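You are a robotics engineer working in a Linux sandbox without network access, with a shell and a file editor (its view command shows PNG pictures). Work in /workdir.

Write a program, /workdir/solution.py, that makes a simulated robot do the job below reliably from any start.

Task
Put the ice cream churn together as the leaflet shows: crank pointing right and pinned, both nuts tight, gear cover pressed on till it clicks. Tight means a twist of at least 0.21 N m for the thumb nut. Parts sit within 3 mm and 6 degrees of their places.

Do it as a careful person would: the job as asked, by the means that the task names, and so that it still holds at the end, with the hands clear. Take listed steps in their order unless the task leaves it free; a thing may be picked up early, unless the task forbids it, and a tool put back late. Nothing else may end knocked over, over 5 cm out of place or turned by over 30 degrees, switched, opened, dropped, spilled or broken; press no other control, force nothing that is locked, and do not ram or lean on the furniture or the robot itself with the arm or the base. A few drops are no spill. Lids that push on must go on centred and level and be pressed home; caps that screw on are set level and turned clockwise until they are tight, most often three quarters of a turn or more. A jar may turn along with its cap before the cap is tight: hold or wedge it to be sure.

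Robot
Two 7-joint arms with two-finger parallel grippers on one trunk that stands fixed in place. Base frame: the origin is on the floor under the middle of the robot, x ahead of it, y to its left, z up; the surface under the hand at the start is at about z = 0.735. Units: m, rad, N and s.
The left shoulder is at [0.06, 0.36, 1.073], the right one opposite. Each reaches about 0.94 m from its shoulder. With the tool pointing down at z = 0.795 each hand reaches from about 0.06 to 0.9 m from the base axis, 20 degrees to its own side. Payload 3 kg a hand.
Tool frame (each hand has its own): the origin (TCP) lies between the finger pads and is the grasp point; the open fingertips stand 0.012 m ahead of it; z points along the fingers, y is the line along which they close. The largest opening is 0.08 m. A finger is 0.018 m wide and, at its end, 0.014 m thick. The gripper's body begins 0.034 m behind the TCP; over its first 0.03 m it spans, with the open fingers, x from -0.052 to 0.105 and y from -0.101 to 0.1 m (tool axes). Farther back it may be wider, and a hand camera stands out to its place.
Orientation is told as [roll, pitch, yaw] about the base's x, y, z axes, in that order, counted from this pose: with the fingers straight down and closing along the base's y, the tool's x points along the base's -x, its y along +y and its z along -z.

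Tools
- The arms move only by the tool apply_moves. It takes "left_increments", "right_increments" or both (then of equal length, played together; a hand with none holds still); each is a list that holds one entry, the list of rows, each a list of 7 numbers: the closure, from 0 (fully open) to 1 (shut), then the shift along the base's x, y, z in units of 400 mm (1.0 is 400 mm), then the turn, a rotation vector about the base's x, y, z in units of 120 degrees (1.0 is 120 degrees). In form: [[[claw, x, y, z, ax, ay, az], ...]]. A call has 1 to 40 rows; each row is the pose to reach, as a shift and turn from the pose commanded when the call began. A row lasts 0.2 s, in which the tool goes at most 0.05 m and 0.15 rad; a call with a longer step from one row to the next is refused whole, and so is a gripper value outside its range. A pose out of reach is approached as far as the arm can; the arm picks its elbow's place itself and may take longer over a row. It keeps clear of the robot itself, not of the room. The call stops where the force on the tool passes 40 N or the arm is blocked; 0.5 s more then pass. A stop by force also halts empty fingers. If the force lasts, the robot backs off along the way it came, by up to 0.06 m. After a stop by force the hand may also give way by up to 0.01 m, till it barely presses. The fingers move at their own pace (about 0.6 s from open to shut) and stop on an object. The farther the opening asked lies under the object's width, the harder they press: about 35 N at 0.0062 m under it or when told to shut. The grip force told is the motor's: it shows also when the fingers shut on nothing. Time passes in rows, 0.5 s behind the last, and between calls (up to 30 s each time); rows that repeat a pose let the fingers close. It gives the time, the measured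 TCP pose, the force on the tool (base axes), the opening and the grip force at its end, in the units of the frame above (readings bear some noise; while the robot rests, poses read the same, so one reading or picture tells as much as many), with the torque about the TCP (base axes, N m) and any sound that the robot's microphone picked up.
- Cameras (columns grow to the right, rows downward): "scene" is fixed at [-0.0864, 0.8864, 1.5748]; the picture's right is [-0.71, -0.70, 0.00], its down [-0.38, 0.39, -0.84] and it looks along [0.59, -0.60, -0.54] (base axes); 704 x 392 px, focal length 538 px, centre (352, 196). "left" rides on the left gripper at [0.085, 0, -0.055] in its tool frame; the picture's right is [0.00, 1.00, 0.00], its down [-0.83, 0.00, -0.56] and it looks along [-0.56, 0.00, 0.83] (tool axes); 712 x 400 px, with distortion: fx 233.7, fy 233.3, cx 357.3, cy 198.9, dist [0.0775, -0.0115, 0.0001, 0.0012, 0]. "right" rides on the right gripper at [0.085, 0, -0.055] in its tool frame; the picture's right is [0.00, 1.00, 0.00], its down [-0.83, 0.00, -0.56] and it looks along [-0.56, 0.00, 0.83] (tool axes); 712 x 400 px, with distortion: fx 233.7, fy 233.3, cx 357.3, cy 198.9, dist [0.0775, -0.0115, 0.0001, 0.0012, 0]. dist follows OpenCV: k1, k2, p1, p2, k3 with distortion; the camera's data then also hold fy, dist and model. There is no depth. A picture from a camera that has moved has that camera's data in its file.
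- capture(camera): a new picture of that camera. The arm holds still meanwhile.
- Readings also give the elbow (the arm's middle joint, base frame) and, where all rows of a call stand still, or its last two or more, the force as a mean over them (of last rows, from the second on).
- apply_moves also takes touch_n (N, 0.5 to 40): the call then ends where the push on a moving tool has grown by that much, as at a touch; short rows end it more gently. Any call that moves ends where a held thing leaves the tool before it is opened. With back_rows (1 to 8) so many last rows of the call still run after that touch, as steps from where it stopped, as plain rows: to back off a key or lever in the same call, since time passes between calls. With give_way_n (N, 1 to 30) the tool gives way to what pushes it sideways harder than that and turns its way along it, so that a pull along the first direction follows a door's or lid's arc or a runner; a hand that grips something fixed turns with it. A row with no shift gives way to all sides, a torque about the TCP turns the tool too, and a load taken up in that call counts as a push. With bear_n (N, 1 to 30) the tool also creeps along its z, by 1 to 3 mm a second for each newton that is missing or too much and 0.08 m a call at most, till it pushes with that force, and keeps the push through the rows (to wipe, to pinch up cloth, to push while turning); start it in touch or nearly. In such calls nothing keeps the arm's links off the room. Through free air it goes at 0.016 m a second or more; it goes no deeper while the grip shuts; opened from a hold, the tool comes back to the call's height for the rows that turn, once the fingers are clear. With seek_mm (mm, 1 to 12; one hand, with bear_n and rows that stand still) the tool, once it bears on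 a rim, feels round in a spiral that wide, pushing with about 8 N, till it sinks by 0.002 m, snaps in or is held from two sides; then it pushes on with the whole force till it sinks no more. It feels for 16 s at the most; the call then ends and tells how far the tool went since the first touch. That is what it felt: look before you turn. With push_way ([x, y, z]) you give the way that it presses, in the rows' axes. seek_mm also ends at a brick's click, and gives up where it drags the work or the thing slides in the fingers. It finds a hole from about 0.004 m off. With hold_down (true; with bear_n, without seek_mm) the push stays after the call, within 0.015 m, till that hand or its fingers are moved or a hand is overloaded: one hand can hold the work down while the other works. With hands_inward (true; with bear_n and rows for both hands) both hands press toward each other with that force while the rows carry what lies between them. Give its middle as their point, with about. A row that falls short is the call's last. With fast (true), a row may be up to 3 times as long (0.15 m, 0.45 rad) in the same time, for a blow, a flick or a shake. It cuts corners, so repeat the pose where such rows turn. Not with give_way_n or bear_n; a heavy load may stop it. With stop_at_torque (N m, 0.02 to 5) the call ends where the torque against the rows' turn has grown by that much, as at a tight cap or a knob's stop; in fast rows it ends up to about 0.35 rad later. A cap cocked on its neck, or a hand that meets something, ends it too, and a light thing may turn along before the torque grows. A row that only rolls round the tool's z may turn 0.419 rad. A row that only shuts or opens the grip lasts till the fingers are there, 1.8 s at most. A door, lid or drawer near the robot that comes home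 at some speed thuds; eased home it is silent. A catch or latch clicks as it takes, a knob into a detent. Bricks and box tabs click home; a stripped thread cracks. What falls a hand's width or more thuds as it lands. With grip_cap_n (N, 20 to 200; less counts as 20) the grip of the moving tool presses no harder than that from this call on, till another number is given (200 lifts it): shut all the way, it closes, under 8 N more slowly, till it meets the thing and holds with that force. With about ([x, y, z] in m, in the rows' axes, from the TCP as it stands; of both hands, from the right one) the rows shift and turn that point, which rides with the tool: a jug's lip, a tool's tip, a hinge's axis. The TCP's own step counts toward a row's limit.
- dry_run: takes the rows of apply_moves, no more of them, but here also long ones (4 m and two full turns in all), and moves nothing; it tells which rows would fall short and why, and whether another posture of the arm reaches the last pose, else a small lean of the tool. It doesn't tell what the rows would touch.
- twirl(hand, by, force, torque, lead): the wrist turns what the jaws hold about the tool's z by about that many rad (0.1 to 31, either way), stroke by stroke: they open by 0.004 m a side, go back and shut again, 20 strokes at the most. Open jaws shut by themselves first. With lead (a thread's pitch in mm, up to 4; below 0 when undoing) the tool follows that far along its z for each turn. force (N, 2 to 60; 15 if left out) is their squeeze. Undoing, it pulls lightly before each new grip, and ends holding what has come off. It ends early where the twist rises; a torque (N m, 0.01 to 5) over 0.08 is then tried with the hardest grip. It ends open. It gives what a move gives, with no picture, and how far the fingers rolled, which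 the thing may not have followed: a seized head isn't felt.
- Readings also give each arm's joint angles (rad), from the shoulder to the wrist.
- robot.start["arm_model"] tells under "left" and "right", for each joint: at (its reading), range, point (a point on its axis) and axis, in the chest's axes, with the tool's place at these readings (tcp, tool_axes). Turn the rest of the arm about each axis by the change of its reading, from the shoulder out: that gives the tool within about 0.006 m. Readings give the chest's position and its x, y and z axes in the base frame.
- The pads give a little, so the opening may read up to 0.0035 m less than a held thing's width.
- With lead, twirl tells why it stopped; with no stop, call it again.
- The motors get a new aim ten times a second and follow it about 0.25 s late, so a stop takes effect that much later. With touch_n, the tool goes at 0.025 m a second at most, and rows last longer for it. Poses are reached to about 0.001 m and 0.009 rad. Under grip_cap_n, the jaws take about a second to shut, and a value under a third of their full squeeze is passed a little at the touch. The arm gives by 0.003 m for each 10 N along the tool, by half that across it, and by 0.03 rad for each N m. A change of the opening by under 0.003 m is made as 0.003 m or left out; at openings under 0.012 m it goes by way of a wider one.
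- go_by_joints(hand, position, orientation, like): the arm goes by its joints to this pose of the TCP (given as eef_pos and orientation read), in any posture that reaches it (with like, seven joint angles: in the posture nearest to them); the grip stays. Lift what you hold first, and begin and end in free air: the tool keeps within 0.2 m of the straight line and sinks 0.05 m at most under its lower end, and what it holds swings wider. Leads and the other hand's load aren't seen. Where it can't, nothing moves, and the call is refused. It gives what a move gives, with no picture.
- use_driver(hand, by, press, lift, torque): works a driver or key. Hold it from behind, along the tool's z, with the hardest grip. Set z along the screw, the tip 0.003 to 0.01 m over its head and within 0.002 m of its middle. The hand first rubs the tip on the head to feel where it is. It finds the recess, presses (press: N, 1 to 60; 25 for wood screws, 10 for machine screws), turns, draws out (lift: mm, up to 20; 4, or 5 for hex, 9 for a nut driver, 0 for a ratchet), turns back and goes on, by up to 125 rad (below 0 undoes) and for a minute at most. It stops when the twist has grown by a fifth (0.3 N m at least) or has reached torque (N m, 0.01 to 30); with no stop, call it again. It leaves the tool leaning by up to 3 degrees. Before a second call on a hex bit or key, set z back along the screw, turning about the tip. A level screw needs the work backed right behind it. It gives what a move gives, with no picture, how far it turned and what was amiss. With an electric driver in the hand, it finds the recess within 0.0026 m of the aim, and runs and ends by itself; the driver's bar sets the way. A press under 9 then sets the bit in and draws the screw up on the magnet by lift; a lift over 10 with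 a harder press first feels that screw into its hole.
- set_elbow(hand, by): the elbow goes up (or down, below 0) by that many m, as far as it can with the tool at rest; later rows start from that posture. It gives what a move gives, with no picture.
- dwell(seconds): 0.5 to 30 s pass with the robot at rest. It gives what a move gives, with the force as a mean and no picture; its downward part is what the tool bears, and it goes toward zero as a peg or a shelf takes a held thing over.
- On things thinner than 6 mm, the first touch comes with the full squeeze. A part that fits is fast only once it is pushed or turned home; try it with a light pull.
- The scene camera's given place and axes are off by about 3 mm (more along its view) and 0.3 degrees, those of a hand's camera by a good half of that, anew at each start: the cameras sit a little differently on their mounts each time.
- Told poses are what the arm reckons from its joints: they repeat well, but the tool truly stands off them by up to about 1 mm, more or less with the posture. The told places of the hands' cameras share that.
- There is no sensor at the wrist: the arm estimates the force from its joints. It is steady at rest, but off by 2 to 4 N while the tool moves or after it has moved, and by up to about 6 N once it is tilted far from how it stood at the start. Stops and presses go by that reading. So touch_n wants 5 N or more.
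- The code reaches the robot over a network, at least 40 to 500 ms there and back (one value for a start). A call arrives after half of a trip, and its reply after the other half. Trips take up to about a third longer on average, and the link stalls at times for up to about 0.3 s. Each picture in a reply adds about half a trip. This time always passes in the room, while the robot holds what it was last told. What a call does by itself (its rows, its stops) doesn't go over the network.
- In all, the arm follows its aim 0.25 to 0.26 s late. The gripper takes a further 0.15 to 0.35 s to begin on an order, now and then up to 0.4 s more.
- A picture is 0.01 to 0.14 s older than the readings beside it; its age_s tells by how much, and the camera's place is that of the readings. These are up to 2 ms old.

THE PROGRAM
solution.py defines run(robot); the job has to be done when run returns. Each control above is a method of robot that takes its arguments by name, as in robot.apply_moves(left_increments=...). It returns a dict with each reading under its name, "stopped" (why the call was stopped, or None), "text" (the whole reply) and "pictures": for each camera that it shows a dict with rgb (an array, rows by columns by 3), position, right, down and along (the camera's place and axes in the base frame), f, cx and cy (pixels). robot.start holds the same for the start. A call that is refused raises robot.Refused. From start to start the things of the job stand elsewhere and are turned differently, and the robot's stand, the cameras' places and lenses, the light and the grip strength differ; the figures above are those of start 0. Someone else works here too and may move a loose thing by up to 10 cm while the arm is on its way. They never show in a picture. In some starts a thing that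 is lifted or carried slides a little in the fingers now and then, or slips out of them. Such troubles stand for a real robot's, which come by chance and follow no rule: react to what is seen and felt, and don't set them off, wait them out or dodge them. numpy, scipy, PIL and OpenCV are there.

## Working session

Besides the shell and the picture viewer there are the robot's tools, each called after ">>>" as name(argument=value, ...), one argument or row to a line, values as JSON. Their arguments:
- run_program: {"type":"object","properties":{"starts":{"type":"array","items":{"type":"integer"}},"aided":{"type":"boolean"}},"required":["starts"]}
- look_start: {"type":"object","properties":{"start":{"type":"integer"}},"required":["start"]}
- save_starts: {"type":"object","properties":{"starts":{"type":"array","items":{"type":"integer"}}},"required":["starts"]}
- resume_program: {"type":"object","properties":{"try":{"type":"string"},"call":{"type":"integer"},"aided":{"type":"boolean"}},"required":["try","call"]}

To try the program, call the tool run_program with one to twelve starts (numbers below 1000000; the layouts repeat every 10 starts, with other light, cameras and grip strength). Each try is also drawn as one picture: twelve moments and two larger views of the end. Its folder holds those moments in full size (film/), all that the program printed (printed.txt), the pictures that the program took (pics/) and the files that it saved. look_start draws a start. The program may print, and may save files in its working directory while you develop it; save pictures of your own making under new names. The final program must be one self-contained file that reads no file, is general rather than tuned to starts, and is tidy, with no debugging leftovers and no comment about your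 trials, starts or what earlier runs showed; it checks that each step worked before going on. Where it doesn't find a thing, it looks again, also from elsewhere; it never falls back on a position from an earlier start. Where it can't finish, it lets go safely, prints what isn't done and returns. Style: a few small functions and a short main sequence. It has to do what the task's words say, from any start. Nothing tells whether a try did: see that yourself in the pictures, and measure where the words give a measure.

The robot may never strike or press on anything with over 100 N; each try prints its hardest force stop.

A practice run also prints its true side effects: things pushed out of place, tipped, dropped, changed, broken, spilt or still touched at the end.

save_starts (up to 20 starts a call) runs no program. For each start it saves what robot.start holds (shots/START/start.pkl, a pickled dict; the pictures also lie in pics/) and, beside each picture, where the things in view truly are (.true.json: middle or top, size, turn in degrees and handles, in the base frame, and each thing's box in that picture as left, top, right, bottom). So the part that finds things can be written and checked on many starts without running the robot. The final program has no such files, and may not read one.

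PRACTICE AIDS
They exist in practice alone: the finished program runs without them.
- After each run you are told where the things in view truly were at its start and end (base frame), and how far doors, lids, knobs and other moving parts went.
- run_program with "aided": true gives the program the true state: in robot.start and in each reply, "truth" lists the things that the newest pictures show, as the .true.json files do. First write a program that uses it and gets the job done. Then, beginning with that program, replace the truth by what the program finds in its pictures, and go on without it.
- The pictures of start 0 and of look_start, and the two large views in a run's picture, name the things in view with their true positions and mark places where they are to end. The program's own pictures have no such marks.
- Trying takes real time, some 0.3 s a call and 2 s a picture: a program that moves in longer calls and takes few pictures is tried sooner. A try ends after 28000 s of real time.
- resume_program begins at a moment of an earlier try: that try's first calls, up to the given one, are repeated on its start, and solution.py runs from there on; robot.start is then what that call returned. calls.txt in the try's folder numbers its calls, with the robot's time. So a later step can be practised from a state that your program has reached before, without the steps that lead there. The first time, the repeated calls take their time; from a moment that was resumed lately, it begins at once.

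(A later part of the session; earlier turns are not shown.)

```bash
cd /workdir; cat src/a_geom.py src/b_see.py
```

```text
"""Puts the ice cream churn together in the order of its leaflet. Units: mm, degrees and N."""
from contextlib import suppress
from dataclasses import dataclass
from functools import cache, cached_property
from itertools import product

import cv2
import numpy as np
from scipy.ndimage import gaussian_filter1d
from scipy.spatial import cKDTree
from scipy.spatial.transform import Rotation

TABLE, NEAR, FAR, RIGHT, LEFT = 735.0, 515, 1100, -500, 640  # the table's height, and the part of it that is searched
UP = np.array([0.0, 0.0, 1.0])


# ---------------------------------------------------------------- geometry

def pose(x=0.0, y=0.0, z=0.0, yaw=0.0, pitch=0.0, roll=0.0):
    T = np.eye(4)
    T[:3, :3] = Rotation.from_euler('xyz', [roll, pitch, yaw], degrees=True).as_matrix()
    T[:3, 3] = x, y, z
    return T


def inv(T):
    return np.linalg.inv(T)


def moved(T, points):
    return np.asarray(points, float) @ T[:3, :3].T + T[:3, 3]


def unit(v):
    return v / (np.linalg.norm(v, axis=-1, keepdims=True) + 1e-12)


def wrap(angle, period=360):
    return (angle + period / 2) % period - period / 2


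def yaw_of(T):
    return np.degrees(np.arctan2(-T[..., 0, 1], T[..., 1, 1]))


def apart(A, B):
    """The distance and the angle between two poses."""
    return np.linalg.norm(A[:3, 3] - B[:3, 3]), np.degrees(Rotation.from_matrix(A[:3, :3].T @ B[:3, :3]).magnitude())


def line(a, b, step):
    """Points on a segment, each with its direction."""
    a, b = np.array(a, float), np.array(b, float)
    n = max(1, round(np.linalg.norm(b - a) / step))
    return np.c_[a + np.outer((np.arange(n) + 0.5) / n, b - a), np.tile(unit(b - a), (n, 1))]


class Box:
    def __init__(self, colour, x, y, z, at=pose()):
        self.colour, self.at = colour, at
        self.low, self.high = np.array([x, y, z], float).T

    def distance(self, p):
        return np.maximum(self.low - p, p - self.high).max(axis=-1)

    def edges(self, step, eye):
        corners = [np.where([i & 1, i & 2, i & 4], self.high, self.low) for i in range(8)]
        return [line(corners[i], corners[i | bit], step) for i in range(8) for bit in (1, 2, 4) if not i & bit]


class Tube:
    """A tube round z, or its sector within `arc` degrees of x. Two outer radii make it a cone."""

    def __init__(self, colour, inner, outer, z, at=pose(), arc=180):
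        self.colour, self.at, self.arc, self.z = colour, at, np.radians(arc), z
        self.inner, self.outer = inner, np.ones(2) * outer
        self.slope = (self.outer[1] - self.outer[0]) / (z[1] - z[0])
        r = self.outer.max()
        self.low, self.high = np.array([-r, -r, z[0]]), np.array([r, r, z[1]])

    def distance(self, p):
        r, up = np.hypot(p[..., 0], p[..., 1]), p[..., 2] - self.z[0]
        d = np.maximum((r - self.outer[0] - self.slope * up) / np.hypot(1, self.slope),
                       np.maximum(-up, p[..., 2] - self.z[1]))
        if self.inner:
            d = np.maximum(d, self.inner - r)
        if self.arc < np.pi:
            d = np.maximum(d, np.abs(p[..., 1]) * np.cos(self.arc) - p[..., 0] * np.sin(self.arc))
        return d

    def edges(self, step, eye):
        def at(r, a, z):
            return np.stack([r * np.cos(a), r * np.sin(a), z + 0 * a], -1)
        found, ends = [], [-self.arc, self.arc] if self.arc < np.pi else []
        for radii in [self.outer, [self.inner] * 2] if self.inner else [self.outer]:
            n = max(12, round(2 * self.arc * max(radii) / step))
            a = self.arc * (2 * (np.arange(n) + 0.5) / n - 1)
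            found += [np.c_[at(r, a, z), at(1, a + np.pi / 2, 0)] for r, z in zip(radii, self.z)]
            found += [line(at(radii[0], a, self.z[0]), at(radii[1], a, self.z[1]), step) for a in ends]
        found += [line(at(self.inner, a, z), at(r, a, z), step) for a in ends for r, z in zip(self.outer, self.z)]
        grazing = (self.outer[0] + self.slope * (eye[2] - self.z[0])) / (np.hypot(eye[0], eye[1]) + 1e-9)
        for side in (-1, 1) if abs(grazing) < 1 else ():
            a = np.arctan2(eye[1], eye[0]) + side * np.arccos(grazing)
            if np.cos(a) >= np.cos(self.arc):
                outline = line(at(self.outer[0], a, self.z[0]), at(self.outer[1], a, self.z[1]), step)
                found.append(outline * [1, 1, 1, 2, 2, 2])
        return found


class Shape:
    """A union of solids, less those without a colour."""

    def __init__(self, *solids):
        self.solids = [s for s in solids if s.colour]
        self.holes = [s for s in solids if not s.colour]
        corners = np.vstack([moved(s.at, [np.where([i & 1, i & 2, i & 4], s.high, s.low) for i in range(8)])
                             for s in self.solids])
        self.low, self.high = corners.min(axis=0), corners.max(axis=0)
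        self.size = np.linalg.norm(self.high - self.low)
        self.step = np.clip(self.size / 70, 1.2, 3.0)

    @staticmethod
    def distances(solids, p):
        return [s.distance((p - s.at[:3, 3]) @ s.at[:3, :3]) for s in solids]

    def distance(self, p):
        d = np.min(self.distances(self.solids, p), axis=0)
        return np.maximum(d, -np.min(self.distances(self.holes, p), axis=0)) if self.holes else d

    def colours(self, p):
        return np.array([s.colour for s in self.solids])[np.argmin(self.distances(self.solids, p), axis=0)]

    def edges(self, eye):
        """Points and directions of the creases, and of the outlines as seen from `eye`."""
        points, ways = [], []
        for s in self.solids + self.holes:
            e = np.vstack(s.edges(self.step, moved(inv(s.at), eye)))
            points.append(moved(s.at, e[:, :3]))
            ways.append(e[:, 3:] @ s.at[:3, :3].T)
        points, ways = np.vstack(points), np.vstack(ways)
        outline, ways = np.linalg.norm(ways, axis=1) > 1.5, unit(ways)
        u = unit(np.cross(ways, [0.31, 0.17, 0.93]))
        a = np.arange(16)[:, None, None] * np.pi / 8
        filled = (self.distance(points + 0.6 * (u * np.cos(a) + np.cross(ways, u) * np.sin(a))) < 0).sum(axis=0)
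        keep = (filled > 1) & (filled < 15) & (outline | (np.abs(filled - 8) > 1))
        return points[keep], ways[keep]

    def hides(self, points, eye):
        way, t = unit(eye - points), np.full(len(points), 0.7)
        hidden, live = np.zeros(len(points), bool), np.arange(len(points))
        end = np.linalg.norm(eye - points, axis=1)
        for _ in range(45):
            d = self.distance(points[live] + way[live] * t[live, None])
            hidden[live] = d < -0.15
            t[live] += np.maximum(d, 0.8)
            live = live[~hidden[live] & (t[live] < end[live])]
            if not len(live):
                break
        return hidden

    @cache
    def skin(self, step, margin=0.0):
        """Points on the surface, or `margin` off it, and their normals."""
        axes = [np.arange(a - margin - step / 3, b + margin + step, step) for a, b in zip(self.low, self.high)]
        p = np.stack(np.meshgrid(*axes), -1).reshape(-1, 3)
        p = p[np.abs(self.distance(p) - margin) < 0.7 * step]
        for _ in range(3):
            normal = unit(np.stack([self.distance(p + e) - self.distance(p - e) for e in 0.05 * np.eye(3)], -1))
            p = p - normal * (self.distance(p) - margin)[:, None]
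        keep = np.abs(self.distance(p) - margin) < 0.1
        return p[keep], normal[keep]

    @cached_property
    def cloud(self):
        return self.skin(max(1.5, self.size / 200))[0]

    @cached_property
    def middle(self):
        return (self.cloud.min(axis=0) + self.cloud.max(axis=0)) / 2

    def resting(self, pitch, roll):
        """Its pose when it is tipped by these angles and lies on the origin."""
        tip = pose(pitch=pitch, roll=roll)
        points = moved(tip, self.cloud)
        low, high = points.min(axis=0), points.max(axis=0)
        return pose(*-(low + high)[:2] / 2, -low[2]) @ tip


# ---------------------------------------------------------------- pictures

# Red over green, blue over green and green, as logarithms and relative to the table; then their spreads.
COLOURS = {
    'table': ((0.00, 0.00, -0.15), (0.04, 0.04, 0.6)), 'paper': ((0.19, 0.14, 0.2), (0.05, 0.05, 0.3)),
    'cream': ((0.14, 0.10, -0.1), (0.05, 0.05, 0.5)), 'white': ((0.15, 0.19, 0.1), (0.05, 0.05, 0.4)),
    'steel': ((0.14, 0.17, -0.5), (0.06, 0.06, 0.6)), 'black': ((0.16, 0.19, -0.95), (0.06, 0.06, 0.42)),
    'red': ((1.05, 0.10, -0.8), (0.25, 0.12, 0.8)), 'brown': ((0.45, -0.05, -0.7), (0.12, 0.10, 0.6)),
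    'wood': ((0.50, -0.32, -0.7), (0.13, 0.17, 0.7)), 'brass': ((0.30, -0.42, -0.2), (0.10, 0.25, 0.6)),
    'blue': ((-0.40, 0.43, -0.3), (0.12, 0.09, 0.7))}


def tints(rgb):
    red, green, blue = np.moveaxis(np.log(rgb + 8), -1, 0)
    return np.stack([red - green, blue - green, green], -1)


class View:
    """A picture with its camera's pose; `fix` corrects the camera's seat on the hand, `green` is the table's tint."""

    def __init__(self, picture, fix=pose(), green=0, screens=()):
        self.image, self.green = picture['rgb'].astype(np.float32), green
        u, _, vt = np.linalg.svd(np.array([picture['right'], picture['down'], picture['along']]).T)
        told = pose(*1000 * np.array(picture['position']))
        told[:3, :3] = u @ vt
        self.pose, self.screens = told @ fix, list(screens)
        self.eye = self.pose[:3, 3]
        self.focal = np.array([picture['f'], picture.get('fy', picture['f'])])
        self.centre = np.array([picture['cx'], picture['cy']]) - 0.5
        self.dist = picture.get('dist', np.zeros(5))

    def project(self, points):
        q = (points - self.eye) @ self.pose[:3, :3]
        x, y = (np.clip(q[..., i] / np.maximum(q[..., 2], 1), -1.7, 1.7) for i in (0, 1))
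        k1, k2, p1, p2, k3 = self.dist
        r2 = x * x + y * y
        gain = 1 + r2 * (k1 + r2 * (k2 + r2 * k3))
        return self.centre + self.focal * np.stack([x * gain + 2 * p1 * x * y + p2 * (r2 + 2 * x * x),
                                                    y * gain + 2 * p2 * x * y + p1 * (r2 + 2 * y * y)], -1)

    def inside(self, uv, margin=4):
        return ((uv > margin) & (uv < np.array(self.image.shape[1::-1]) - 1 - margin)).all(axis=-1)

    def sees(self, points, things):
        """Which of the points are in the picture, and behind none of the (shape, pose) pairs."""
        seen = self.inside(self.project(points))
        for shape, T in [*self.screens, *things]:
            eye, p = moved(inv(T), self.eye), moved(inv(T), points)
            middle, way = (shape.low + shape.high) / 2, unit(p - eye)
            near = np.linalg.norm(np.cross(middle - eye, way), axis=1) < np.linalg.norm(shape.high - middle)
            if (seen & near).any():
                seen[seen & near] = ~shape.hides(p[seen & near], eye)
        return seen

    def pixels(self, points):
        """Rows and columns; what is outside the picture lands on its border."""
        uv = self.project(points).round().astype(int)
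        return uv[..., 1].clip(0, self.image.shape[0] - 1), uv[..., 0].clip(0, self.image.shape[1] - 1)

    @cached_property
    def likeness(self):
        """For each of the colours, how like it each pixel is, from 0 to 1."""
        seen = tints(cv2.GaussianBlur(self.image, (0, 0), 0.7)) - self.green
        misfit = np.array([(((seen - mean) / spread) ** 2).sum(axis=-1) for mean, spread in COLOURS.values()])
        misfit /= 2.8 ** (self.image > 249).sum(axis=-1)  # glare hides the colour
        likeness = np.exp(0.5 * (misfit.min(axis=0).clip(0, 10) - misfit))
        likeness[1] = cv2.morphologyEx(likeness[1], cv2.MORPH_CLOSE, np.ones((41, 41)))  # paper, with what is printed on it
        return likeness

    def open_pixels(self, things):
        """The pixels that show none of the (shape, pose) pairs."""
        covered = np.ones(self.image.shape[:2], np.uint8)
        covered[1:-1, 1:-1] = 0
        for shape, T in [*self.screens, *things]:
            for solid in shape.solids:
                rim = moved(T @ solid.at, np.vstack(solid.edges(8, UP))[:, :3])
                if ((rim - self.eye) @ self.pose[:3, 2] > 30).any():
                    cv2.fillConvexPoly(covered, cv2.convexHull(self.project(rim).round().astype(np.int32)), 1)
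        return cv2.dilate(covered, np.ones((5, 5))) == 0

    def steps(self, uv, normal, reach):
        """The clearest steps of colour along each normal: their offsets in pixels and weights from 0 to 1."""
        s = np.arange(-reach - 2, reach + 2.1, 0.5)
        along = normal[:, None, ::-1] * [1, -1]
        grids = [(uv[:, None] + s[:, None] * normal[:, None] + t * along).astype(np.float32) for t in (-1.2, 0, 1.2)]
        colour = sum(cv2.remap(self.image, g, None, cv2.INTER_LINEAR, borderMode=cv2.BORDER_REPLICATE) for g in grids) / 3
        slope = 2 * np.linalg.norm(gaussian_filter1d(colour, 1.2, axis=1, order=1), axis=2)
        a, b, c = slope[:, :-2], slope[:, 1:-1], slope[:, 2:]
        contrast = b / (colour[:, 1:-1].mean(axis=2) + 40)
        weight = np.where((b > a) & (b >= c), contrast ** 2 / (contrast ** 2 + 0.06 ** 2), 0)
        offset = s[1:-1] + 0.25 * (a - c) / np.minimum(a - 2 * b + c, -1e-6)
        best = np.argsort(-weight, axis=1)[:, :2 + reach // 2]
        return np.take_along_axis(offset, best, 1).clip(-99, 99), np.take_along_axis(weight, best, 1)


def nudge(change, frame):
    """The motion that shifts along and turns about the axes of `frame`."""
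    step = pose(*change[:3])
    step[:3, :3] = Rotation.from_rotvec(change[3:], degrees=True).as_matrix()
    return frame @ step @ inv(frame)


def measure(view, points, ways, frame, reach):
    """Steps near the projected edges, and how a nudge would move each edge along its normal."""
    uv = view.project(points)
    along = view.project(points + 0.1 * ways) - uv
    normal = unit(along)[:, ::-1] * [1, -1]
    slopes = [((view.project(moved(nudge(e, frame), points)) - uv) * normal).sum(axis=1) / 0.01
              for e in 0.01 * np.eye(6)]
    return (*view.steps(uv, normal, reach), np.stack(slopes, 1))


def match(offset, weight, shift, sigma):
    """For each edge point, the fit of the step that suits a shift best, and its offset."""
    fits = weight * np.exp(-0.5 * ((offset - shift[..., None]) / sigma) ** 2)
    best = fits.argmax(axis=-1)[..., None]
    return np.take_along_axis(fits, best, -1)[..., 0], np.take_along_axis(offset + 0 * fits, best, -1)[..., 0]


def visible_edges(view, things, others, centre, within):
    """The things' edge points within a distance of `centre` that the view shows, and their directions."""
    points, ways = [], []
    for shape, T in things:
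        p, w = shape.edges(moved(inv(T), view.eye))
        points.append(moved(T, p))
        ways.append(w @ T[:3, :3].T)
    points, ways = np.vstack(points), np.vstack(ways)
    keep = np.linalg.norm(points - centre, axis=1) < within
    keep &= np.linalg.norm(np.cross(ways, unit(points - view.eye)), axis=1) > 0.25
    keep[keep] = view.sees(points[keep], [*things, *others])
    return points[keep], ways[keep]


def fit(things, views, frame, spread, others=(), within=999):
    """Fits the edges of (shape, pose) pairs to the views, within `spread` along and about the axes of `frame`.

    Returns the motion that does so, and the share of the edges that the pictures then bear out.
    """
    spread, total, motion, quality = np.array(spread, float), np.zeros(6), pose(), 0.0
    for wide in (True, False):
        placed, found = [(shape, motion @ T) for shape, T in things], []
        for view in views:
            points, ways = visible_edges(view, placed, others, frame[:3, 3], within)
            if len(points) > 5:
                found.append(measure(view, points, ways, frame, 16 if wide else 4))
        if not found:
            return motion, 0.0
        offset, weight, slopes = (np.concatenate(x) for x in zip(*found))
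        slopes, starts = slopes * spread, [np.zeros(6)]
        if wide:
            tries = np.random.default_rng(0).normal(size=(1200, 6)) * np.linspace(0, 1.3, 1200)[:, None]
            few = slice(None, None, 1 + len(offset) // 250)
            scores = match(offset[few], weight[few], tries @ slopes[few].T, 1.6)[0].sum(axis=1)
            starts = tries[np.argsort(-scores)[:8]] * (spread > 0)
        quality = -1
        for start in starts:
            for sigma in (2, 2, 1.5, 1.5, 1.2, 1, 1, 0.8, 0.8, 0.8) if wide else (1,) * 3 + (0.8,) * 8:
                fits, target = match(offset, weight, slopes @ start, sigma)
                start = np.linalg.solve(slopes.T * fits @ slopes + 4 * np.eye(6), slopes.T * fits @ target - 4 * total)
            if fits.mean() > quality:
                quality, change = fits.mean(), start
        motion, total = nudge(change * spread, frame) @ motion, total + change
    return motion, quality


def spin(yaws):
    return Rotation.from_rotvec(yaws[:, None] * UP, degrees=True)


@cache
class Figure:
    """A shape as it lies on the table, tipped by two angles: points on it, and a ring of points round it."""
    ways = np.array([pose(yaw=a, pitch=b)[:3, 2] for b in (8, 22, 36, 50, 65) for a in range(0, 360, 30)])

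    def __init__(self, shape, period, pitch, roll):
        rng, tip = np.random.default_rng(0), pose(pitch=pitch, roll=roll)
        skin, normals = shape.skin(max(1.5, shape.size / 200))
        self.period, self.rest = period if pitch % 180 == 0 else 360, shape.resting(pitch, roll)
        points, normals, names = moved(self.rest, skin), moved(tip, normals), shape.colours(skin)
        self.radius = np.ptp(points[:, :2], axis=0).max() / 2

        ring = rng.uniform(points.min(axis=0) - 9, points.max(axis=0) + 9, (20000, 3)) * [1, 1, 0]
        footprint = cKDTree(points[:, :2])
        gap, nearest = footprint.query(ring[:, :2], distance_upper_bound=9)
        keep = np.flatnonzero(np.abs(gap - 4 - self.radius / 60) < 1.2)[:60]
        self.ring, self.outward = ring[keep], unit((ring[keep] - points[nearest[keep]]) * [1, 1, 0])
        beside = [points[i, 2] for i in footprint.query_ball_point(self.ring[:, :2], gap[keep] + 3)]
        self.ring[:, 2], self.rise = [z.min() for z in beside], np.outer([np.ptp(z) for z in beside], UP)

        telling = np.where(names == 'mirror', normals[:, 2] > 0.6, normals[:, 2] > -0.9)
        colours = np.array([list(COLOURS).index(name.replace('mirror', 'steel')) for name in names])
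        odds = telling * (1 + 2 * normals[:, 2].clip(0)) / np.sqrt(np.bincount(colours, telling)[colours] + 1)
        pick = rng.choice(len(points), 200, p=odds / odds.sum())
        self.points, self.colours, self.main = points[pick], colours[pick], np.bincount(colours, telling).argmax()
        shown = np.array([(normals[pick] @ way).clip(0) * ~shape.hides(skin[pick], 1e3 * way @ tip[:3, :3]) for way in self.ways])
        shown /= 1 + 2 * normals[pick, 2].clip(0)
        self.shares = shown / (shown.sum(axis=1, keepdims=True) + 0.02 * shown.sum(axis=1).max())

    def at(self, place):
        return pose(*place[:2], TABLE, place[2]) @ self.rest

    def place(self, T):
        T = T @ inv(self.rest)
        return np.array([*T[:2, 3], yaw_of(T)])

    def score(self, places, views, masks):
        """For rows of x, y and yaw: how well the open pixels suit the figure (1 at best), and how many views of it they make."""
        turns, origins = spin(places[:, 2]), np.c_[places[:, :2], np.full(len(places), TABLE)]
        points, ring = (origins[:, None] + p @ turns.inv().as_matrix() for p in (self.points, self.ring))
        sums = np.zeros((4, len(places)))
        for view, mask in zip(views, masks):
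            eye = turns.inv().apply(view.eye - origins)
            behind = ((eye[:, None] - self.ring) * self.outward).sum(axis=-1, keepdims=True) < 0
            on, off = view.pixels(points), view.pixels(ring + behind * self.rise)
            shown = self.shares[((eye - self.points.mean(axis=0)) @ self.ways.T).argmax(axis=1)] * mask[on]
            clear = mask[off] / len(self.ring)
            terms = shown * view.likeness[(self.colours, *on)], shown, clear * (view.likeness[0][off] - view.likeness[self.main][off]), clear
            sums += np.array([t.sum(axis=1) for t in terms]) * (400 / np.linalg.norm(eye, axis=1).clip(400)) ** 2
        alike, shown, bare, clear = sums
        return alike / (shown + 0.2) + 0.5 * (bare / (clear + 0.2) - 1), shown

    def search(self, views, masks, low, high):
        """The likeliest places between two rows of x, y and yaw, the best first."""
        rng, points = np.random.default_rng(0), self.points[self.colours == self.main]
        spots = np.mgrid[low[0]:high[0]:4, low[1]:high[1]:4, 0:1].reshape(3, -1).T + (TABLE + points[:, 2].mean()) * UP
        seen = [(mask[view.pixels(spots)], view.likeness[self.main][view.pixels(spots)]) for view, mask in zip(views, masks)]
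        odds = (sum(shown * alike for shown, alike in seen) / sum((shown for shown, _ in seen), 0.5)) ** 3 + 1e-9
        yaws = rng.uniform(low[2], high[2], 3000)
        tries = rng.choice(spots, 3000, p=odds / odds.sum()) - spin(yaws).apply(rng.choice(points, 3000))
        tries, scale = np.c_[tries[:, :2], yaws], np.array([self.radius, self.radius, 57])
        for wobble in (0.25, 0.18, 0.12, 0.08, 0.05, 0.03, 0):
            tries = tries.clip(low, high)
            tries, best = tries[np.argsort(-self.score(tries, views, masks)[0])], []
            while len(tries) and len(best) < 8 + 100 * wobble:
                best.append(tries[0])
                tries = tries[np.linalg.norm(wrap(tries - tries[0], np.array([1e4, 1e4, self.period or 1])) / scale, axis=1) > 0.5]
            tries = np.vstack([best, *(best + wobble * scale * rng.normal(size=(24, len(best), 3)))])
        return np.array(best)
```

```bash
cd /workdir; cat src/c_parts.py src/d_arm.py
```

```text
# ---------------------------------------------------------------- parts
# A part's origin is at its foot; its axes are those of the finished churn: x away from the robot, y to the left.

def lying(y, z):
    return pose(0, y, z, pitch=90)


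TUB = Shape(
    Tube('wood', 78.2, 85.7, (0, 117)), Tube('wood', 0, 78.3, (0, 14)), Tube('mirror', 41.6, 44.3, (0, 26)),
    *[Box('mirror', (45.4, 79), (-1.5, 1.5), (0, 83), pose(yaw=a)) for a in (61, 119, -61, -119)],
    *[Box('red', (-25.7, 25.7), (81.3, 109), (120, 128), pose(yaw=a)) for a in (0, 180)],
    *[Tube('mirror', 0, 4, (127.9, 148.3), pose(y=y)) for y in (-97, 97)])
CAN = Shape(Tube('mirror', 37, 37.7, (0, 98)), Tube('steel', 35.6, 37.1, (0, 98)), Tube('steel', 0, 35.7, (0, 3)))
DASHER = Shape(
    Tube('mirror', 0, 4.8, (0, 111)), Box('mirror', (-3.5, 3.5), (-3.5, 3.5), (110.9, 126)),
    *[Box('cream', (-33.5, 33.5), (-2.2, 2.2), z, pose(yaw=a)) for a in (0, 90) for z in ((0, 8), (36, 43), (68, 75))],
    *[Box('cream', (26, 33.5), (-2.2, 2.2), (0, 75), pose(yaw=a)) for a in (0, 90, 180, 270)])
LID = Shape(Tube('white', 5.9, 41.5, (0, 10.7)), Tube('white', 5.9, 12.9, (10.6, 22)))
PACK = Shape(Tube('blue', 47.6, 74, (0, 90.5), pose(-61), arc=55), Tube('white', 0, 11.3, (90.4, 109.5)))
FRAME = Shape(
    Box('red', (-16, 16), (-84.1, 84.1), (0, 8)), Box('red', (-69, 46.5), (-10.6, 10.6), (0, 19)),
    *[Box('red', (-26, 26), (84, 110.8), (0, 8), pose(yaw=a)) for a in (0, 180)],
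    Tube('red', 0, 22.8, (0, 20.5)), Tube(None, 0, 18.8, (8, 20.6)),
    Box('steel', (-106, -68.9), (-6, 6), (7, 19)), Tube(None, 0, 2.7, (6.9, 19.1), pose(-96.3)),
    *[Tube(None, 0, r, (-0.1, 8.1), pose(y=y)) for y, r in ((97, 4.5), (-97, 4.5), (0, 5.8))])
NUT = Shape(Tube('brass', 4.5, 13, (5, 18)), Tube('brass', 4.5, 8, (0, 5.1)))
GEAR = Shape(
    Tube('brass', 0, 15, (0, 7.7)), Tube('brass', 0, 9, (7.6, 26)), Box(None, (-3.9, 3.9), (-3.9, 3.9), (-0.1, 26.1)),
    *[Box('brass', (-17.5, 17.5), (-1, 1), (0, 7.7), pose(yaw=22.5 * i + 3)) for i in range(8)])
COVER = Shape(Tube('black', 0, 19, (0, 4.1)), Tube('black', 0, 22.6, (4, 23)), Tube('black', 0, (22.6, 21.2), (23, 24.5)))
CRANK = Shape(
    Tube('red', 0, 12.4, (-16, 0), lying(0, 12.4)), Box(None, (-16.1, 0.1), (-6.5, 6.5), (5.9, 18.9)),
    Box('red', (-12.5, -4.5), (-70, -10), (5.9, 18.9)),
    *[Tube('brown', 0, r, x, lying(-70, 12.4)) for r, x in ((12, (-60, -25)), ((12, 8.6), (-25, -14.5)), (8.6, (-14.5, -2)))])
PIN = Shape(Tube('mirror', 0, 2.2, (0, 20.1)), Tube('brass', 0, 7.4, (20, 35)), Tube('brass', 0, (7.4, 6.3), (35, 36)))
HOLDER = Shape(Tube('brown', 0, 17, (0, 4)), Tube('brown', 0, 10.8, (3.9, 19.6)))
LEAFLET = Shape(Box('paper', (0, 2), (-210, 210), (0, 297), pose(pitch=27)))
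HAND = Shape(
    Box('hand', (-22, 22), (-102, 102), (34, 110)), Box('hand', (-32, 32), (-102, 102), (55, 110)),
    Box('hand', (-112, -72), (-16, 16), (44, 86)), Box('hand', (-85, -20), (-10, 10), (65, 100)),
    Box('hand', (30, 54), (-18, 18), (44, 83)), Tube('hand', 0, 48, (110, 200)), Box('hand', (-40, 40), (-90, 90), (110, 170)))


@cache
def fingers(opening):
    return Shape(*[Box('hand', (-wide, wide), (opening / 2, opening / 2 + thick), z, pose(yaw=a)) for a in (0, 180)
                   for wide, thick, z in ((9.5, 14, (-12, 0)), (11, 17, (0, 12)), (11, 23, (12, 24)), (11, 29, (24, 40)))])


class PadOutlines:
    """The edges of the open pads that stand out best in the hand's camera."""
    low, high = np.zeros(3), np.ones(3)
    corners = np.array([[-6.05, 43.26, -11.94], [-7.21, 50.39, -11.09], [-9.46, 49.04, 4.66], [8.91, 48.39, 5.28],
                        [10.13, 43.12, 4.5]])

    def edges(self, eye):
        e = np.vstack([line(0.9 * a + 0.1 * b, 0.1 * a + 0.9 * b, 0.7)
                       for c in (self.corners, self.corners * [1, -1, 1]) for a, b in zip(c, c[1:])])
        return e[:, :3], e[:, 3:]

    def hides(self, points, eye):
        return np.zeros(len(points), bool)


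UPRIGHT, SIDE, OVER = (0, 0), (90, 0), (180, 0)  # ways to lie on the table, as pitch and roll


@dataclass(eq=False)
class Part:
    name: str
    shape: Shape
    period: int = 360         # the turn after which it is the same again; 0 for round parts
    parent: 'Part' = None     # what it goes onto
    seat: np.ndarray = None   # where it comes to rest there
    entry: tuple = ()         # the shift from that place to where it stands free
    catch: float = 0          # once it is this near to its seat, nothing can hold it up
    pinches: tuple = ()       # where it can be held: a pose with y from pad to pad, and the width there
    rests: tuple = (UPRIGHT,)  # the ways in which it can lie
    sway: int = 0             # the tilt from which it drops into such a way
    base: object = None       # the part or the arm that carries it
    local: np.ndarray = None  # its pose there, or in the room
    figure: Figure = None     # how it lies on the table
    lost: bool = True
    tumbled: bool = False     # whether it may lie in another way than it did

    @property
    def pose(self):
        return self.base.pose @ self.local if self.base else self.local

    @pose.setter
    def pose(self, T):
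        self.local = inv(self.base.pose) @ T if self.base else T

    @property
    def body(self):
        return self.shape, self.pose

    @property
    def middle(self):
        return moved(self.pose, self.shape.middle)

    @property
    def mounted(self):
        return isinstance(self.base, Part)

    def target(self, off=0.0):
        """Its seat in the room, or a pose so far out along the way to it."""
        return self.parent.pose @ self.seat @ pose(*off * unit(np.array(self.entry)))

    def short(self):
        """How far it still is from its seat along that way."""
        return (inv(self.target()) @ self.pose)[:3, 3] @ unit(np.array(self.entry))

    def hand_to(self, base):
        T, self.base = self.pose, base
        self.pose = T

    def lose(self):
        self.hand_to(None)
        self.lost = self.tumbled = True

    def settle(self):
        """Takes the part to rest on its seat, but for the play that it has there."""
        off = pose() if self.lost else inv(self.target()) @ self.pose
        self.base, self.lost = self.parent, False
        self.local = self.seat @ pose(*off[:2, 3], 0, wrap(yaw_of(off), self.period) if self.period else 0)

    def turns(self):
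        return np.array([pose(yaw=a) for a in range(0, 360, self.period or 15)])


def across(z, width, *yaws):
    return tuple((pose(z=z, yaw=a), width) for a in yaws or [0])


def churn():
    """The parts in the order of the leaflet."""
    any_way = UPRIGHT, SIDE, OVER
    tub = Part('tub', TUB, 180)
    can = Part('can', CAN, 0, tub, pose(z=14), (0, 0, 104), 8, across(85, 76), any_way)
    dasher = Part('dasher', DASHER, 90, can, pose(z=4), (0, 0, 96), 20, across(117, 9) + across(99, 10, 45),
                  (UPRIGHT, (45, 90)))
    lid = Part('lid', LID, 0, can, pose(z=91), (0, 0, 41), 4.5, across(16, 26), (UPRIGHT, OVER))
    packs = [Part('pack', PACK, 360, tub, pose(yaw=a) @ pose(61, 0, 14), (0, 0, 104), 9,
                  across(101, 22.5, *range(0, 180, 15)), (UPRIGHT, SIDE, (-90, 0))) for a in (0, 180)]
    frame = Part('frame', FRAME, 360, tub, pose(z=128), (0, 0, 21), 6, ((pose(-37, 0, 11), 21),), (UPRIGHT, OVER))
    nuts = [Part('nut', NUT, 0, frame, pose(0, y, 15.5), (0, 0, 6), 3, across(12, 27), any_way, 16) for y in (97, -97)]
    gear = Part('gear', GEAR, 90, frame, pose(z=8), (0, 0, 13), 5, across(18.5, 17.5, *range(0, 90, 15)),
                (UPRIGHT, (115, 0), OVER), 40)
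    cover = Part('cover', COVER, 0, frame, pose(z=16.5), (0, 0, 18), 7, across(15, 45), any_way, 12)
    crank = Part('crank', CRANK, 360, frame, pose(-70, 0, 0.6), (-39, 0, 0), 4,
                 ((pose(-8.5, -27, 12.4, 90), 9), (pose(-50, -70, 12.4), 24)), any_way)
    pin = Part('pin', PIN, 0, frame, pose(-96.3, 0, -0.5), (0, 0, 21), 10, across(28.5, 14), (SIDE, OVER), 16)
    return [tub, can, dasher, lid, *packs, frame, *nuts, gear, cover, crank, pin]


# ---------------------------------------------------------------- arms

CAMERA = pose(-85, 0, 55, 90, 0, 145.77)  # where it is meant to sit on the hand
GIVE = np.array([0.2, 0.2, 0.65])         # how far the tool stays behind the arm's aim, for each N on it


class Setback(Exception):
    """A step went wrong and may be tried again."""


class Arm:
    """One arm. A hand's pose has its origin at the TCP, z up the fingers and the camera toward -x."""

    def __init__(self, robot, side):
        self.robot, self.side, self.sign = robot, side, 1 if side == 'left' else -1
        self.shoulder, self.home = np.array([60, 360 * self.sign, 1073]), pose(470, 400 * self.sign, 1060)
        self.opening, self.bias, self.heard = 80, np.zeros(3), False
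        self.read(robot.start)
        self.calibrate(robot.start['pictures'][side])

    def read(self, reply):
        position, angles, width, joints, self.force = (np.array(reply[f'{self.side}_{name}']) for name in (
            'eef_pos', 'orientation', 'gripper_width', 'joint angles', 'ft_force'))
        self.pose = pose(*1000 * position + self.bias, *np.degrees(angles[::-1]))
        self.reply, self.width, self.wrist = reply, 1000 * width, np.degrees(joints[6])
        self.heard |= 'heard' in reply

    def locate(self, picture):
        """Takes the hand's pose from that of its camera; in free air the arm's aim is there too."""
        H = View(picture).pose @ inv(CAMERA)
        self.bias += H[:3, 3] - self.pose[:3, 3]
        self.pose = self.aim = H

    def calibrate(self, picture):
        """Finds how the camera truly sits from the outlines of the open finger pads, and how it shows the table."""
        self.locate(picture)
        view, H = View(picture), self.pose
        guesses = [H @ pose(d, 0, -d) @ inv(H) for d in (0, 3, -3)]
        fits = [(g, *fit([(PadOutlines(), g @ H)], [view], H, (1.5, 1.5, 1.5, 0, 0, 0))) for g in guesses]
        guess, motion, _ = max(fits, key=lambda f: f[2])
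        self.fix = inv(view.pose) @ inv(motion @ guess) @ view.pose
        table = np.array(list(product(range(540, 900, 6), range(-400, 500, 6), [TABLE])))
        pixels = view.image[view.pixels(table[view.inside(view.project(table))])]
        self.green = np.median(tints(pixels), axis=0) - [0, 0, 0.05]

    def look(self):
        picture = self.robot.capture(camera=self.side)['pictures'][self.side]
        self.locate(picture)
        return View(picture, self.fix, self.green, [(fingers(round(self.width) - 2), self.pose @ pose(z=-1))])

    # -------- reach

    def bearing(self, H):
        away = H[..., :2, 3] - self.shoulder[:2]
        return np.degrees(np.arctan2(away[..., 1], away[..., 0]))

    def slack(self, H):
        """How much farther the arm could stretch at these poses."""
        x, y, z = np.einsum('...ji,...j->i...', H[..., :3, :3], self.shoulder - H[..., :3, 3])
        return 719 - np.hypot(z - 207, np.hypot(x, y) - 88)

    def strain(self, H):
        """What it costs to stand at these poses: little in the middle of the arm's ranges, infinite beyond them."""
        turn, slack = wrap(yaw_of(H) - self.bearing(H) + 45 * self.sign), self.slack(H)
        lean = np.degrees(np.arccos(H[..., 2, 2].clip(-1, 1)))
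        beyond = (slack < 7) | (np.abs(turn) > 150 - lean / 2) | (lean > 51) | (np.abs(H[..., 2, 1]) > 0.25)
        return np.where(beyond, np.inf, np.abs(turn - 45 * self.sign) / 120 + (30 - slack).clip(0) / 12 + lean / 32)

    def drawn_in(self, H):
        while self.slack(H) < 2:
            H = pose(*unit(self.shoulder - H[:3, 3])) @ H
        return H

    # -------- moving

    def numbers(self, H, wrist):
        """x, y, z, yaw, pitch and roll; the yaw is counted so that the last joint is within half a turn of `wrist`."""
        roll, pitch, yaw = Rotation.from_matrix(H[:3, :3]).as_euler('xyz', degrees=True)
        middle = self.bearing(H) + wrist * self.sign
        return np.array([*H[:3, 3], middle + wrap(yaw - middle), pitch, roll])

    def path(self, goal, step=35):
        start = self.numbers(self.aim, self.wrist)
        end = self.numbers(goal, self.wrist if apart(self.aim, goal)[1] < 10 else -45)
        count = int(max(np.linalg.norm(end[:3] - start[:3]) / step, np.linalg.norm(end[3:] - start[3:]) / 7)) + 1
        return [pose(*n) for n in np.linspace(start, end, count + 1)[1:]]

    def row(self, H):
        turn = Rotation.from_matrix(H[:3, :3] @ self.aim[:3, :3].T).as_rotvec(degrees=True)
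        return np.r_[1 - self.opening / 80, (H[:3, 3] - self.aim[:3, 3]) / 400, turn / 120].tolist()

    def play(self, path, **options):
        """Runs one call along the poses; tells why it ended early, if it did."""
        try:
            self.read(self.robot.apply_moves(**{self.side + '_increments': [[self.row(H) for H in path]]}, **options))
        except self.robot.Refused as refusal:
            raise Setback(refusal) from None
        stop = self.reply['stopped'] or next((key for key in self.reply if 'out of reach' in key), None)
        self.aim = self.pose if stop else path[-1]
        return stop

    def move(self, goal, step=35, **options):
        """Goes straight to the pose, or as nearly as the arm reaches, by `step` mm a row."""
        path = [self.drawn_in(H) for H in self.path(goal, step)]
        turn = sum(apart(A, B)[1] for A, B in zip(path, path[1:]))
        for piece in np.array_split(path, int(max(len(path) / 39, turn / 140)) + 1):
            stop = self.play(piece, **options)
            if stop:
                return stop

    def go(self, goal, step, **options):
        stop = self.move(goal, step, **options)
        if stop:
            raise Setback(stop)

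    def rise(self, height, step):
        self.go(pose(z=height) @ self.aim, step)

    def lower(self, goal):
        """Comes down the last bit by feel; it may touch just short of the pose."""
        if self.move(goal, 4, touch_n=8) and apart(self.pose, goal)[0] > 3.5:
            raise Setback('the hand has met something')

    def bear(self, way, force, **options):
        """Pushes that way with a force, and keeps it up."""
        if not self.play([self.aim] * 10, bear_n=force, push_way=way.tolist(), **options):
            self.aim = pose(*way * np.clip(-self.force @ way, 0, force) * GIVE) @ self.pose

    def twirl(self, **options):
        self.read(self.robot.twirl(hand=self.side, **options))
        self.aim, self.opening = self.pose, min(80, self.width)
        return self.reply['stopped'] or ''

    def set_jaws(self, opening):
        self.opening = min(80, opening)
        self.play([self.aim])
```

```bash
cd /workdir; cat src/e_plan.py src/f_bench.py
```

```text
# ---------------------------------------------------------------- planning

PICK_GAP, PUT_GAP = 16, 6  # by how much the jaws stand wider than the part
DEPTHS = [(0, 3, 0), (0, 8, 0.2), (5, 8, 0.8), (-5, 8, 0.8)]  # the TCP's x and z from the pinch, and what that costs


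@cache
def hand_points(width, gap, finger_room, hand_room):
    """Points round the hand and all that its fingers sweep, with that much room beside the fingers and round the rest."""
    tips = fingers(min(80, width + gap)).skin(2.5, finger_room)[0]
    tips = tips[(np.abs(tips[:, 1]) > min(80, width + gap) / 2 + 4) & (tips[:, 2] > -12.1)]
    closed = fingers(width + 3).skin(2.5)[0]
    body, normals = HAND.skin(7, hand_room)
    return np.vstack([tips, closed[closed[:, 2] < 10], body[normals[:, 2] < 0.5]]).astype(np.float32)


@cache
def grips_on(part):
    """The hand's poses on a part that keep clear of it, at any lean and depth; their widths; their costs."""
    found = []
    for (pinch, width), lean, flip, (x, z, cost) in product(part.pinches, range(-176, 177, 8), (0, 180), DEPTHS):
        G = pinch @ pose(pitch=lean) @ pose(x, 0, z, flip)
        points = moved(G, hand_points(width, PICK_GAP, 0, 3))
        points = points[((points > part.shape.low - 1) & (points < part.shape.high + 1)).all(axis=1)]
        if not len(points) or part.shape.distance(points).min() > 0.5:
            found.append((G, width, cost + 2 * (width != part.pinches[0][1])))
    return [np.array(column) for column in zip(*found)]


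class Relief:
    """The heights of things over the table, on a grid of 2 mm."""

    def __init__(self, bodies):
        self.top = np.full((500, 900), TABLE + 0.5)
        for shape, T in bodies:
            points = moved(T, shape.cloud)
            np.maximum.at(self.top, self.cells(points), points[:, 2])

    def cells(self, points):
        return ((points[:, 0] - 300) / 2).astype(int).clip(0, 499), ((points[:, 1] + 900) / 2).astype(int).clip(0, 899)

    def risk(self, H, width, gap):
        """What it costs to lower a hand to this pose: nothing with room to spare, infinite if it would hit."""
        for cost, rooms in ((np.inf, (0, 4)), (2, (2, 8)), (0.7, (4, 14))):
            points = moved(H, hand_points(width, gap, *rooms))
            if (points[:, 2] < self.top[self.cells(points)]).any():
                return cost
        return 0


@dataclass
class Plan:
    arm: Arm
    grip: np.ndarray  # the hand's pose on the part
    width: float      # between the fingers
    end: np.ndarray   # the part's pose where it goes
    final: bool       # whether that is its seat


class Planner:
    """Chooses the arm and the grip for a part's next move."""

    def __init__(self, arms, part, relief):
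        self.arms, self.part, self.relief = arms, part, relief
        self.grips, self.widths, self.costs = grips_on(part)
        self.starts = part.pose @ part.turns()
        self.picks = self.stances(self.starts, PICK_GAP)

    def stances(self, places, gap):
        """The costs of holding the part at these poses, by place, arm and grip."""
        hands = places[:, None] @ self.grips
        costs = np.stack([arm.strain(hands) for arm in self.arms], 1) + self.costs / 2
        for place, grip in np.argwhere(np.isfinite(costs).any(axis=1)):
            costs[place, :, grip] += self.relief.risk(hands[place, grip], self.widths[grip], gap)
        return costs

    def best(self, ends, puts, finals):
        """The cheapest move to one of the ends, of which so many are the seat; None if there is none."""
        total = self.picks.min(axis=0) + puts.min(axis=0)
        arm, grip = np.unravel_index(total.argmin(), total.shape)
        if total[arm, grip] < np.inf:
            turn, end = self.part.turns()[self.picks[:, arm, grip].argmin()], puts[:, arm, grip].argmin()
            return Plan(self.arms[arm], turn @ self.grips[grip], self.widths[grip], ends[end] @ inv(turn), end < finals)

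    @cached_property
    def seats(self):
        home, out = (self.part.target(off) @ self.part.turns() for off in (0, np.linalg.norm(self.part.entry)))
        return home, np.maximum(self.stances(home, PUT_GAP), self.stances(out, PUT_GAP))

    def layovers(self, spots):
        """For ways to lie at the spots: their poses, and by tilt the poses and costs of putting the part down so."""
        part = self.part
        ways = [(cost + (pitch != 0), T @ pose(yaw=yaw), pitch, roll) for T, cost in spots
                for pitch, roll in part.rests if (pitch, roll) != OVER for yaw in range(0, 360, 30)]
        ends, puts = [], []
        for tilt in sorted({0, part.sway, -part.sway}, key=abs):
            rests = {(pitch, roll): part.shape.resting(pitch + tilt, roll) for pitch, roll in part.rests}
            ends.append(np.array([T @ rests[pitch, roll] for _, T, pitch, roll in ways]))
            costs = [np.inf if pitch and abs(tilt) > 20 else cost + 2 * bool(tilt) for cost, _, pitch, _ in ways]
            puts.append(self.stances(ends[-1], PICK_GAP) + np.array(costs)[:, None, None])
        return np.array(ends), np.array(puts)

    def aside(self, spots):
        ends, puts = self.layovers(spots)
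        return self.best(np.concatenate(ends), np.concatenate(puts), 0)

    def direct(self):
        return self.best(*self.seats, len(self.seats[0]))

    def roundabout(self, spots):
        """The first of up to four moves that take the part to its seat by way of the table."""
        (seats, mounts), (ends, puts) = self.seats, self.layovers(spots)
        onward = mounts.min(axis=0)
        for _ in range(3):
            via = puts + 3 + (puts[0] + onward).min(axis=(1, 2))[:, None, None]
            onward = np.minimum(onward, via.min(axis=(0, 1)))
        return self.best(np.concatenate([seats, *ends]), np.concatenate([mounts, *via]), len(seats))


# ---------------------------------------------------------------- what stands where

class Bench:
    def __init__(self):
        self.parts, self.leaflet, self.holder = churn(), Part('leaflet', LEAFLET), Part('holder', HOLDER, 0)
        self.tub, self.pin = self.parts[0], self.parts[-1]

    def bodies(self, *but):
        known = [p for p in [*self.parts, self.holder] if not (self.tub if p.mounted else p).lost]
        return [p.body for p in known if p not in but]

    def obstacles(self, *but):
        return self.bodies(*but) + [self.leaflet.body] * (not self.leaflet.lost)

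    def built(self):
        return [self.tub] + [p for p in self.parts if p.mounted]

    def loose(self):
        return [p for p in self.parts if not p.base and not p.lost]

    def missing(self):
        return sorted((p for p in self.parts if p.lost), key=lambda p: -p.shape.size)

    def movable(self):
        """What may be set aside; the pin stays in its holder, as it can't stand alone."""
        return [p for p in self.loose() if p is not self.tub and not (p is self.pin and p.pose[2, 2] > 0.9)]

    def bounds(self, part, rest, near):
        """The lowest and the highest x, y and yaw at which a part is looked for."""
        turn = {TUB: 100, LEAFLET: 45}.get(part.shape, 360)
        if part is self.pin and rest == UPRIGHT and not self.holder.lost:
            return [(*self.holder.pose[:2, 3] + off, 0) for off in (-2, 2)]
        if near is None:
            return (NEAR, RIGHT, -turn), (FAR, LEFT, turn)
        return (*near[:2] - 40, -turn), (*near[:2] + 40, turn)

    def find(self, part, views, near=None):
        """Searches the table, or the place round a point, for a part in the ways in which it may lie."""
        others, best, part.lost = self.bodies(part), 0, True
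        masks = [view.open_pixels(others) for view in views]
        for rest in {UPRIGHT, *part.rests * part.tumbled}:
            figure = Figure(part.shape, part.period, *rest)
            places = figure.search(views, masks, *self.bounds(part, rest, near))
            for place in places[figure.score(places, views, masks)[0] > 0.22]:
                T, wide = figure.at(place), 1.5 + figure.radius / 25
                motion, quality = fit([(part.shape, T)], views, pose(*place[:2], TABLE), (wide, wide, 0, 0, 0, 4), others)
                score = figure.score(figure.place(motion @ T)[None], views, masks)[0][0]
                if quality > 0.36 and score > 0.25 and quality + score > best:
                    best, part.pose, part.figure, part.lost = quality + score, motion @ T, figure, False
        if part is self.pin and self.holder.lost and not part.lost:
            self.holder.pose, self.holder.lost = part.pose, False

    def check(self, view):
        """Marks the loose parts as lost that the view shows to be gone from their places; tells whether any are."""
        loose = self.loose()
        for part in loose:
            things = self.built() if part is self.tub else [part]
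            others = self.bodies(*things)
            score, shown = part.figure.score(part.figure.place(part.pose)[None], [view], [view.open_pixels(others)])
            if shown > 0.4 and score < 0.15:
                if fit([p.body for p in things], [view], part.pose, (1, 1, 0, 0, 0, 0), others)[1] < 0.35:
                    part.lose()
        return any(part.lost for part in loose)

    def measure(self, part, views, spread):
        """Refines a part's pose, within a spread along and about the room's axes; tells how well its edges fit."""
        motion, quality = fit([part.body], views, pose(*part.middle), spread, self.bodies(part))
        part.pose = motion @ part.pose
        return quality

    def measure_lean(self, part, views):
        """Lets a part lean on something where the views show that to fit clearly better."""
        flat, leaning = (fit([part.body], views, pose(*part.middle), spread, self.bodies(part))
                         for spread in ((1, 1, 0, 0, 0, 2), (2, 2, 3, 7, 7, 3)))
        part.pose = (leaning if leaning[1] > flat[1] + 0.1 else flat)[0] @ part.pose

    def measure_bore(self, gear, view):
        """Turns the gear by whole teeth till its square bore lies as the view shows."""
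        top = gear.pose @ pose(z=26)
        gear.pose = max((gear.pose @ pose(yaw=22.5 * i) for i in (0, 1, -1, 2)),
                        key=lambda T: fit([(GEAR, T)], [view], top, (0.3, 0.3, 0, 0, 0, 1), within=7)[1])

    def measure_churn(self, view, part):
        """Refines where the tub and all that is on it stand, from the edges near a part's seat."""
        built, centre = self.built(), pose(*part.target()[:3, 3])
        motion, quality = fit([p.body for p in built], [view], centre, (2, 2, 0.6, 0, 0, 1), self.bodies(*built),
                              max(60, 15 + part.shape.size))
        if quality < 0.3:
            self.tub.lose()
            raise Setback('the churn is not where it was')
        self.tub.pose = self.tub.figure.at(self.tub.figure.place(motion @ self.tub.pose))

    def measure_held(self, part, view):
        """Follows a held part that has slid or swung between the fingers; tells how well its edges fit."""
        hand, others = part.base.pose, self.bodies(part)

        def tried(guess, spread):
            start = hand @ guess @ inv(hand) @ part.pose
            motion, quality = fit([(part.shape, start)], [view], hand, spread, others)
            return quality, motion @ start

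        still = best = tried(pose(), (0.4, 0.2, 0.4, 0, 0.3, 0.3))
        swings = [pose(z=z, pitch=pitch) for z in (0, -6) for pitch in range(-48, 49, 12)]
        for guess in swings if still[0] < 0.35 else [pose()]:
            slid = tried(guess, (1.5, 0.4, 3, 1, 3.5, 2.5))
            best = slid if slid[0] > max(best[0], still[0] + 0.08) else best
        quality, part.pose = best
        return quality

    def free_spots(self, part, *more):
        """A few places on the table with room round them, each with its cost."""
        near = cKDTree(np.vstack([moved(T, shape.cloud[::5])[:, :2] for shape, T in [*self.obstacles(part), *more]]))
        spots = np.array(list(product(range(600, 801, 25), range(-375, 551, 25))))
        rooms = near.query(spots)[0] - part.shape.size / 2
        costs = np.linalg.norm(spots - part.middle[:2], axis=1) / 300 + (90 - rooms).clip(0) / 25
        found = []
        for i in np.argsort(costs):
            if rooms[i] > 15 and len(found) < 4 and all(np.linalg.norm(spots[i] - T[:2, 3]) > 80 for T, _ in found):
                found.append((pose(*spots[i], TABLE), costs[i]))
        return found
```

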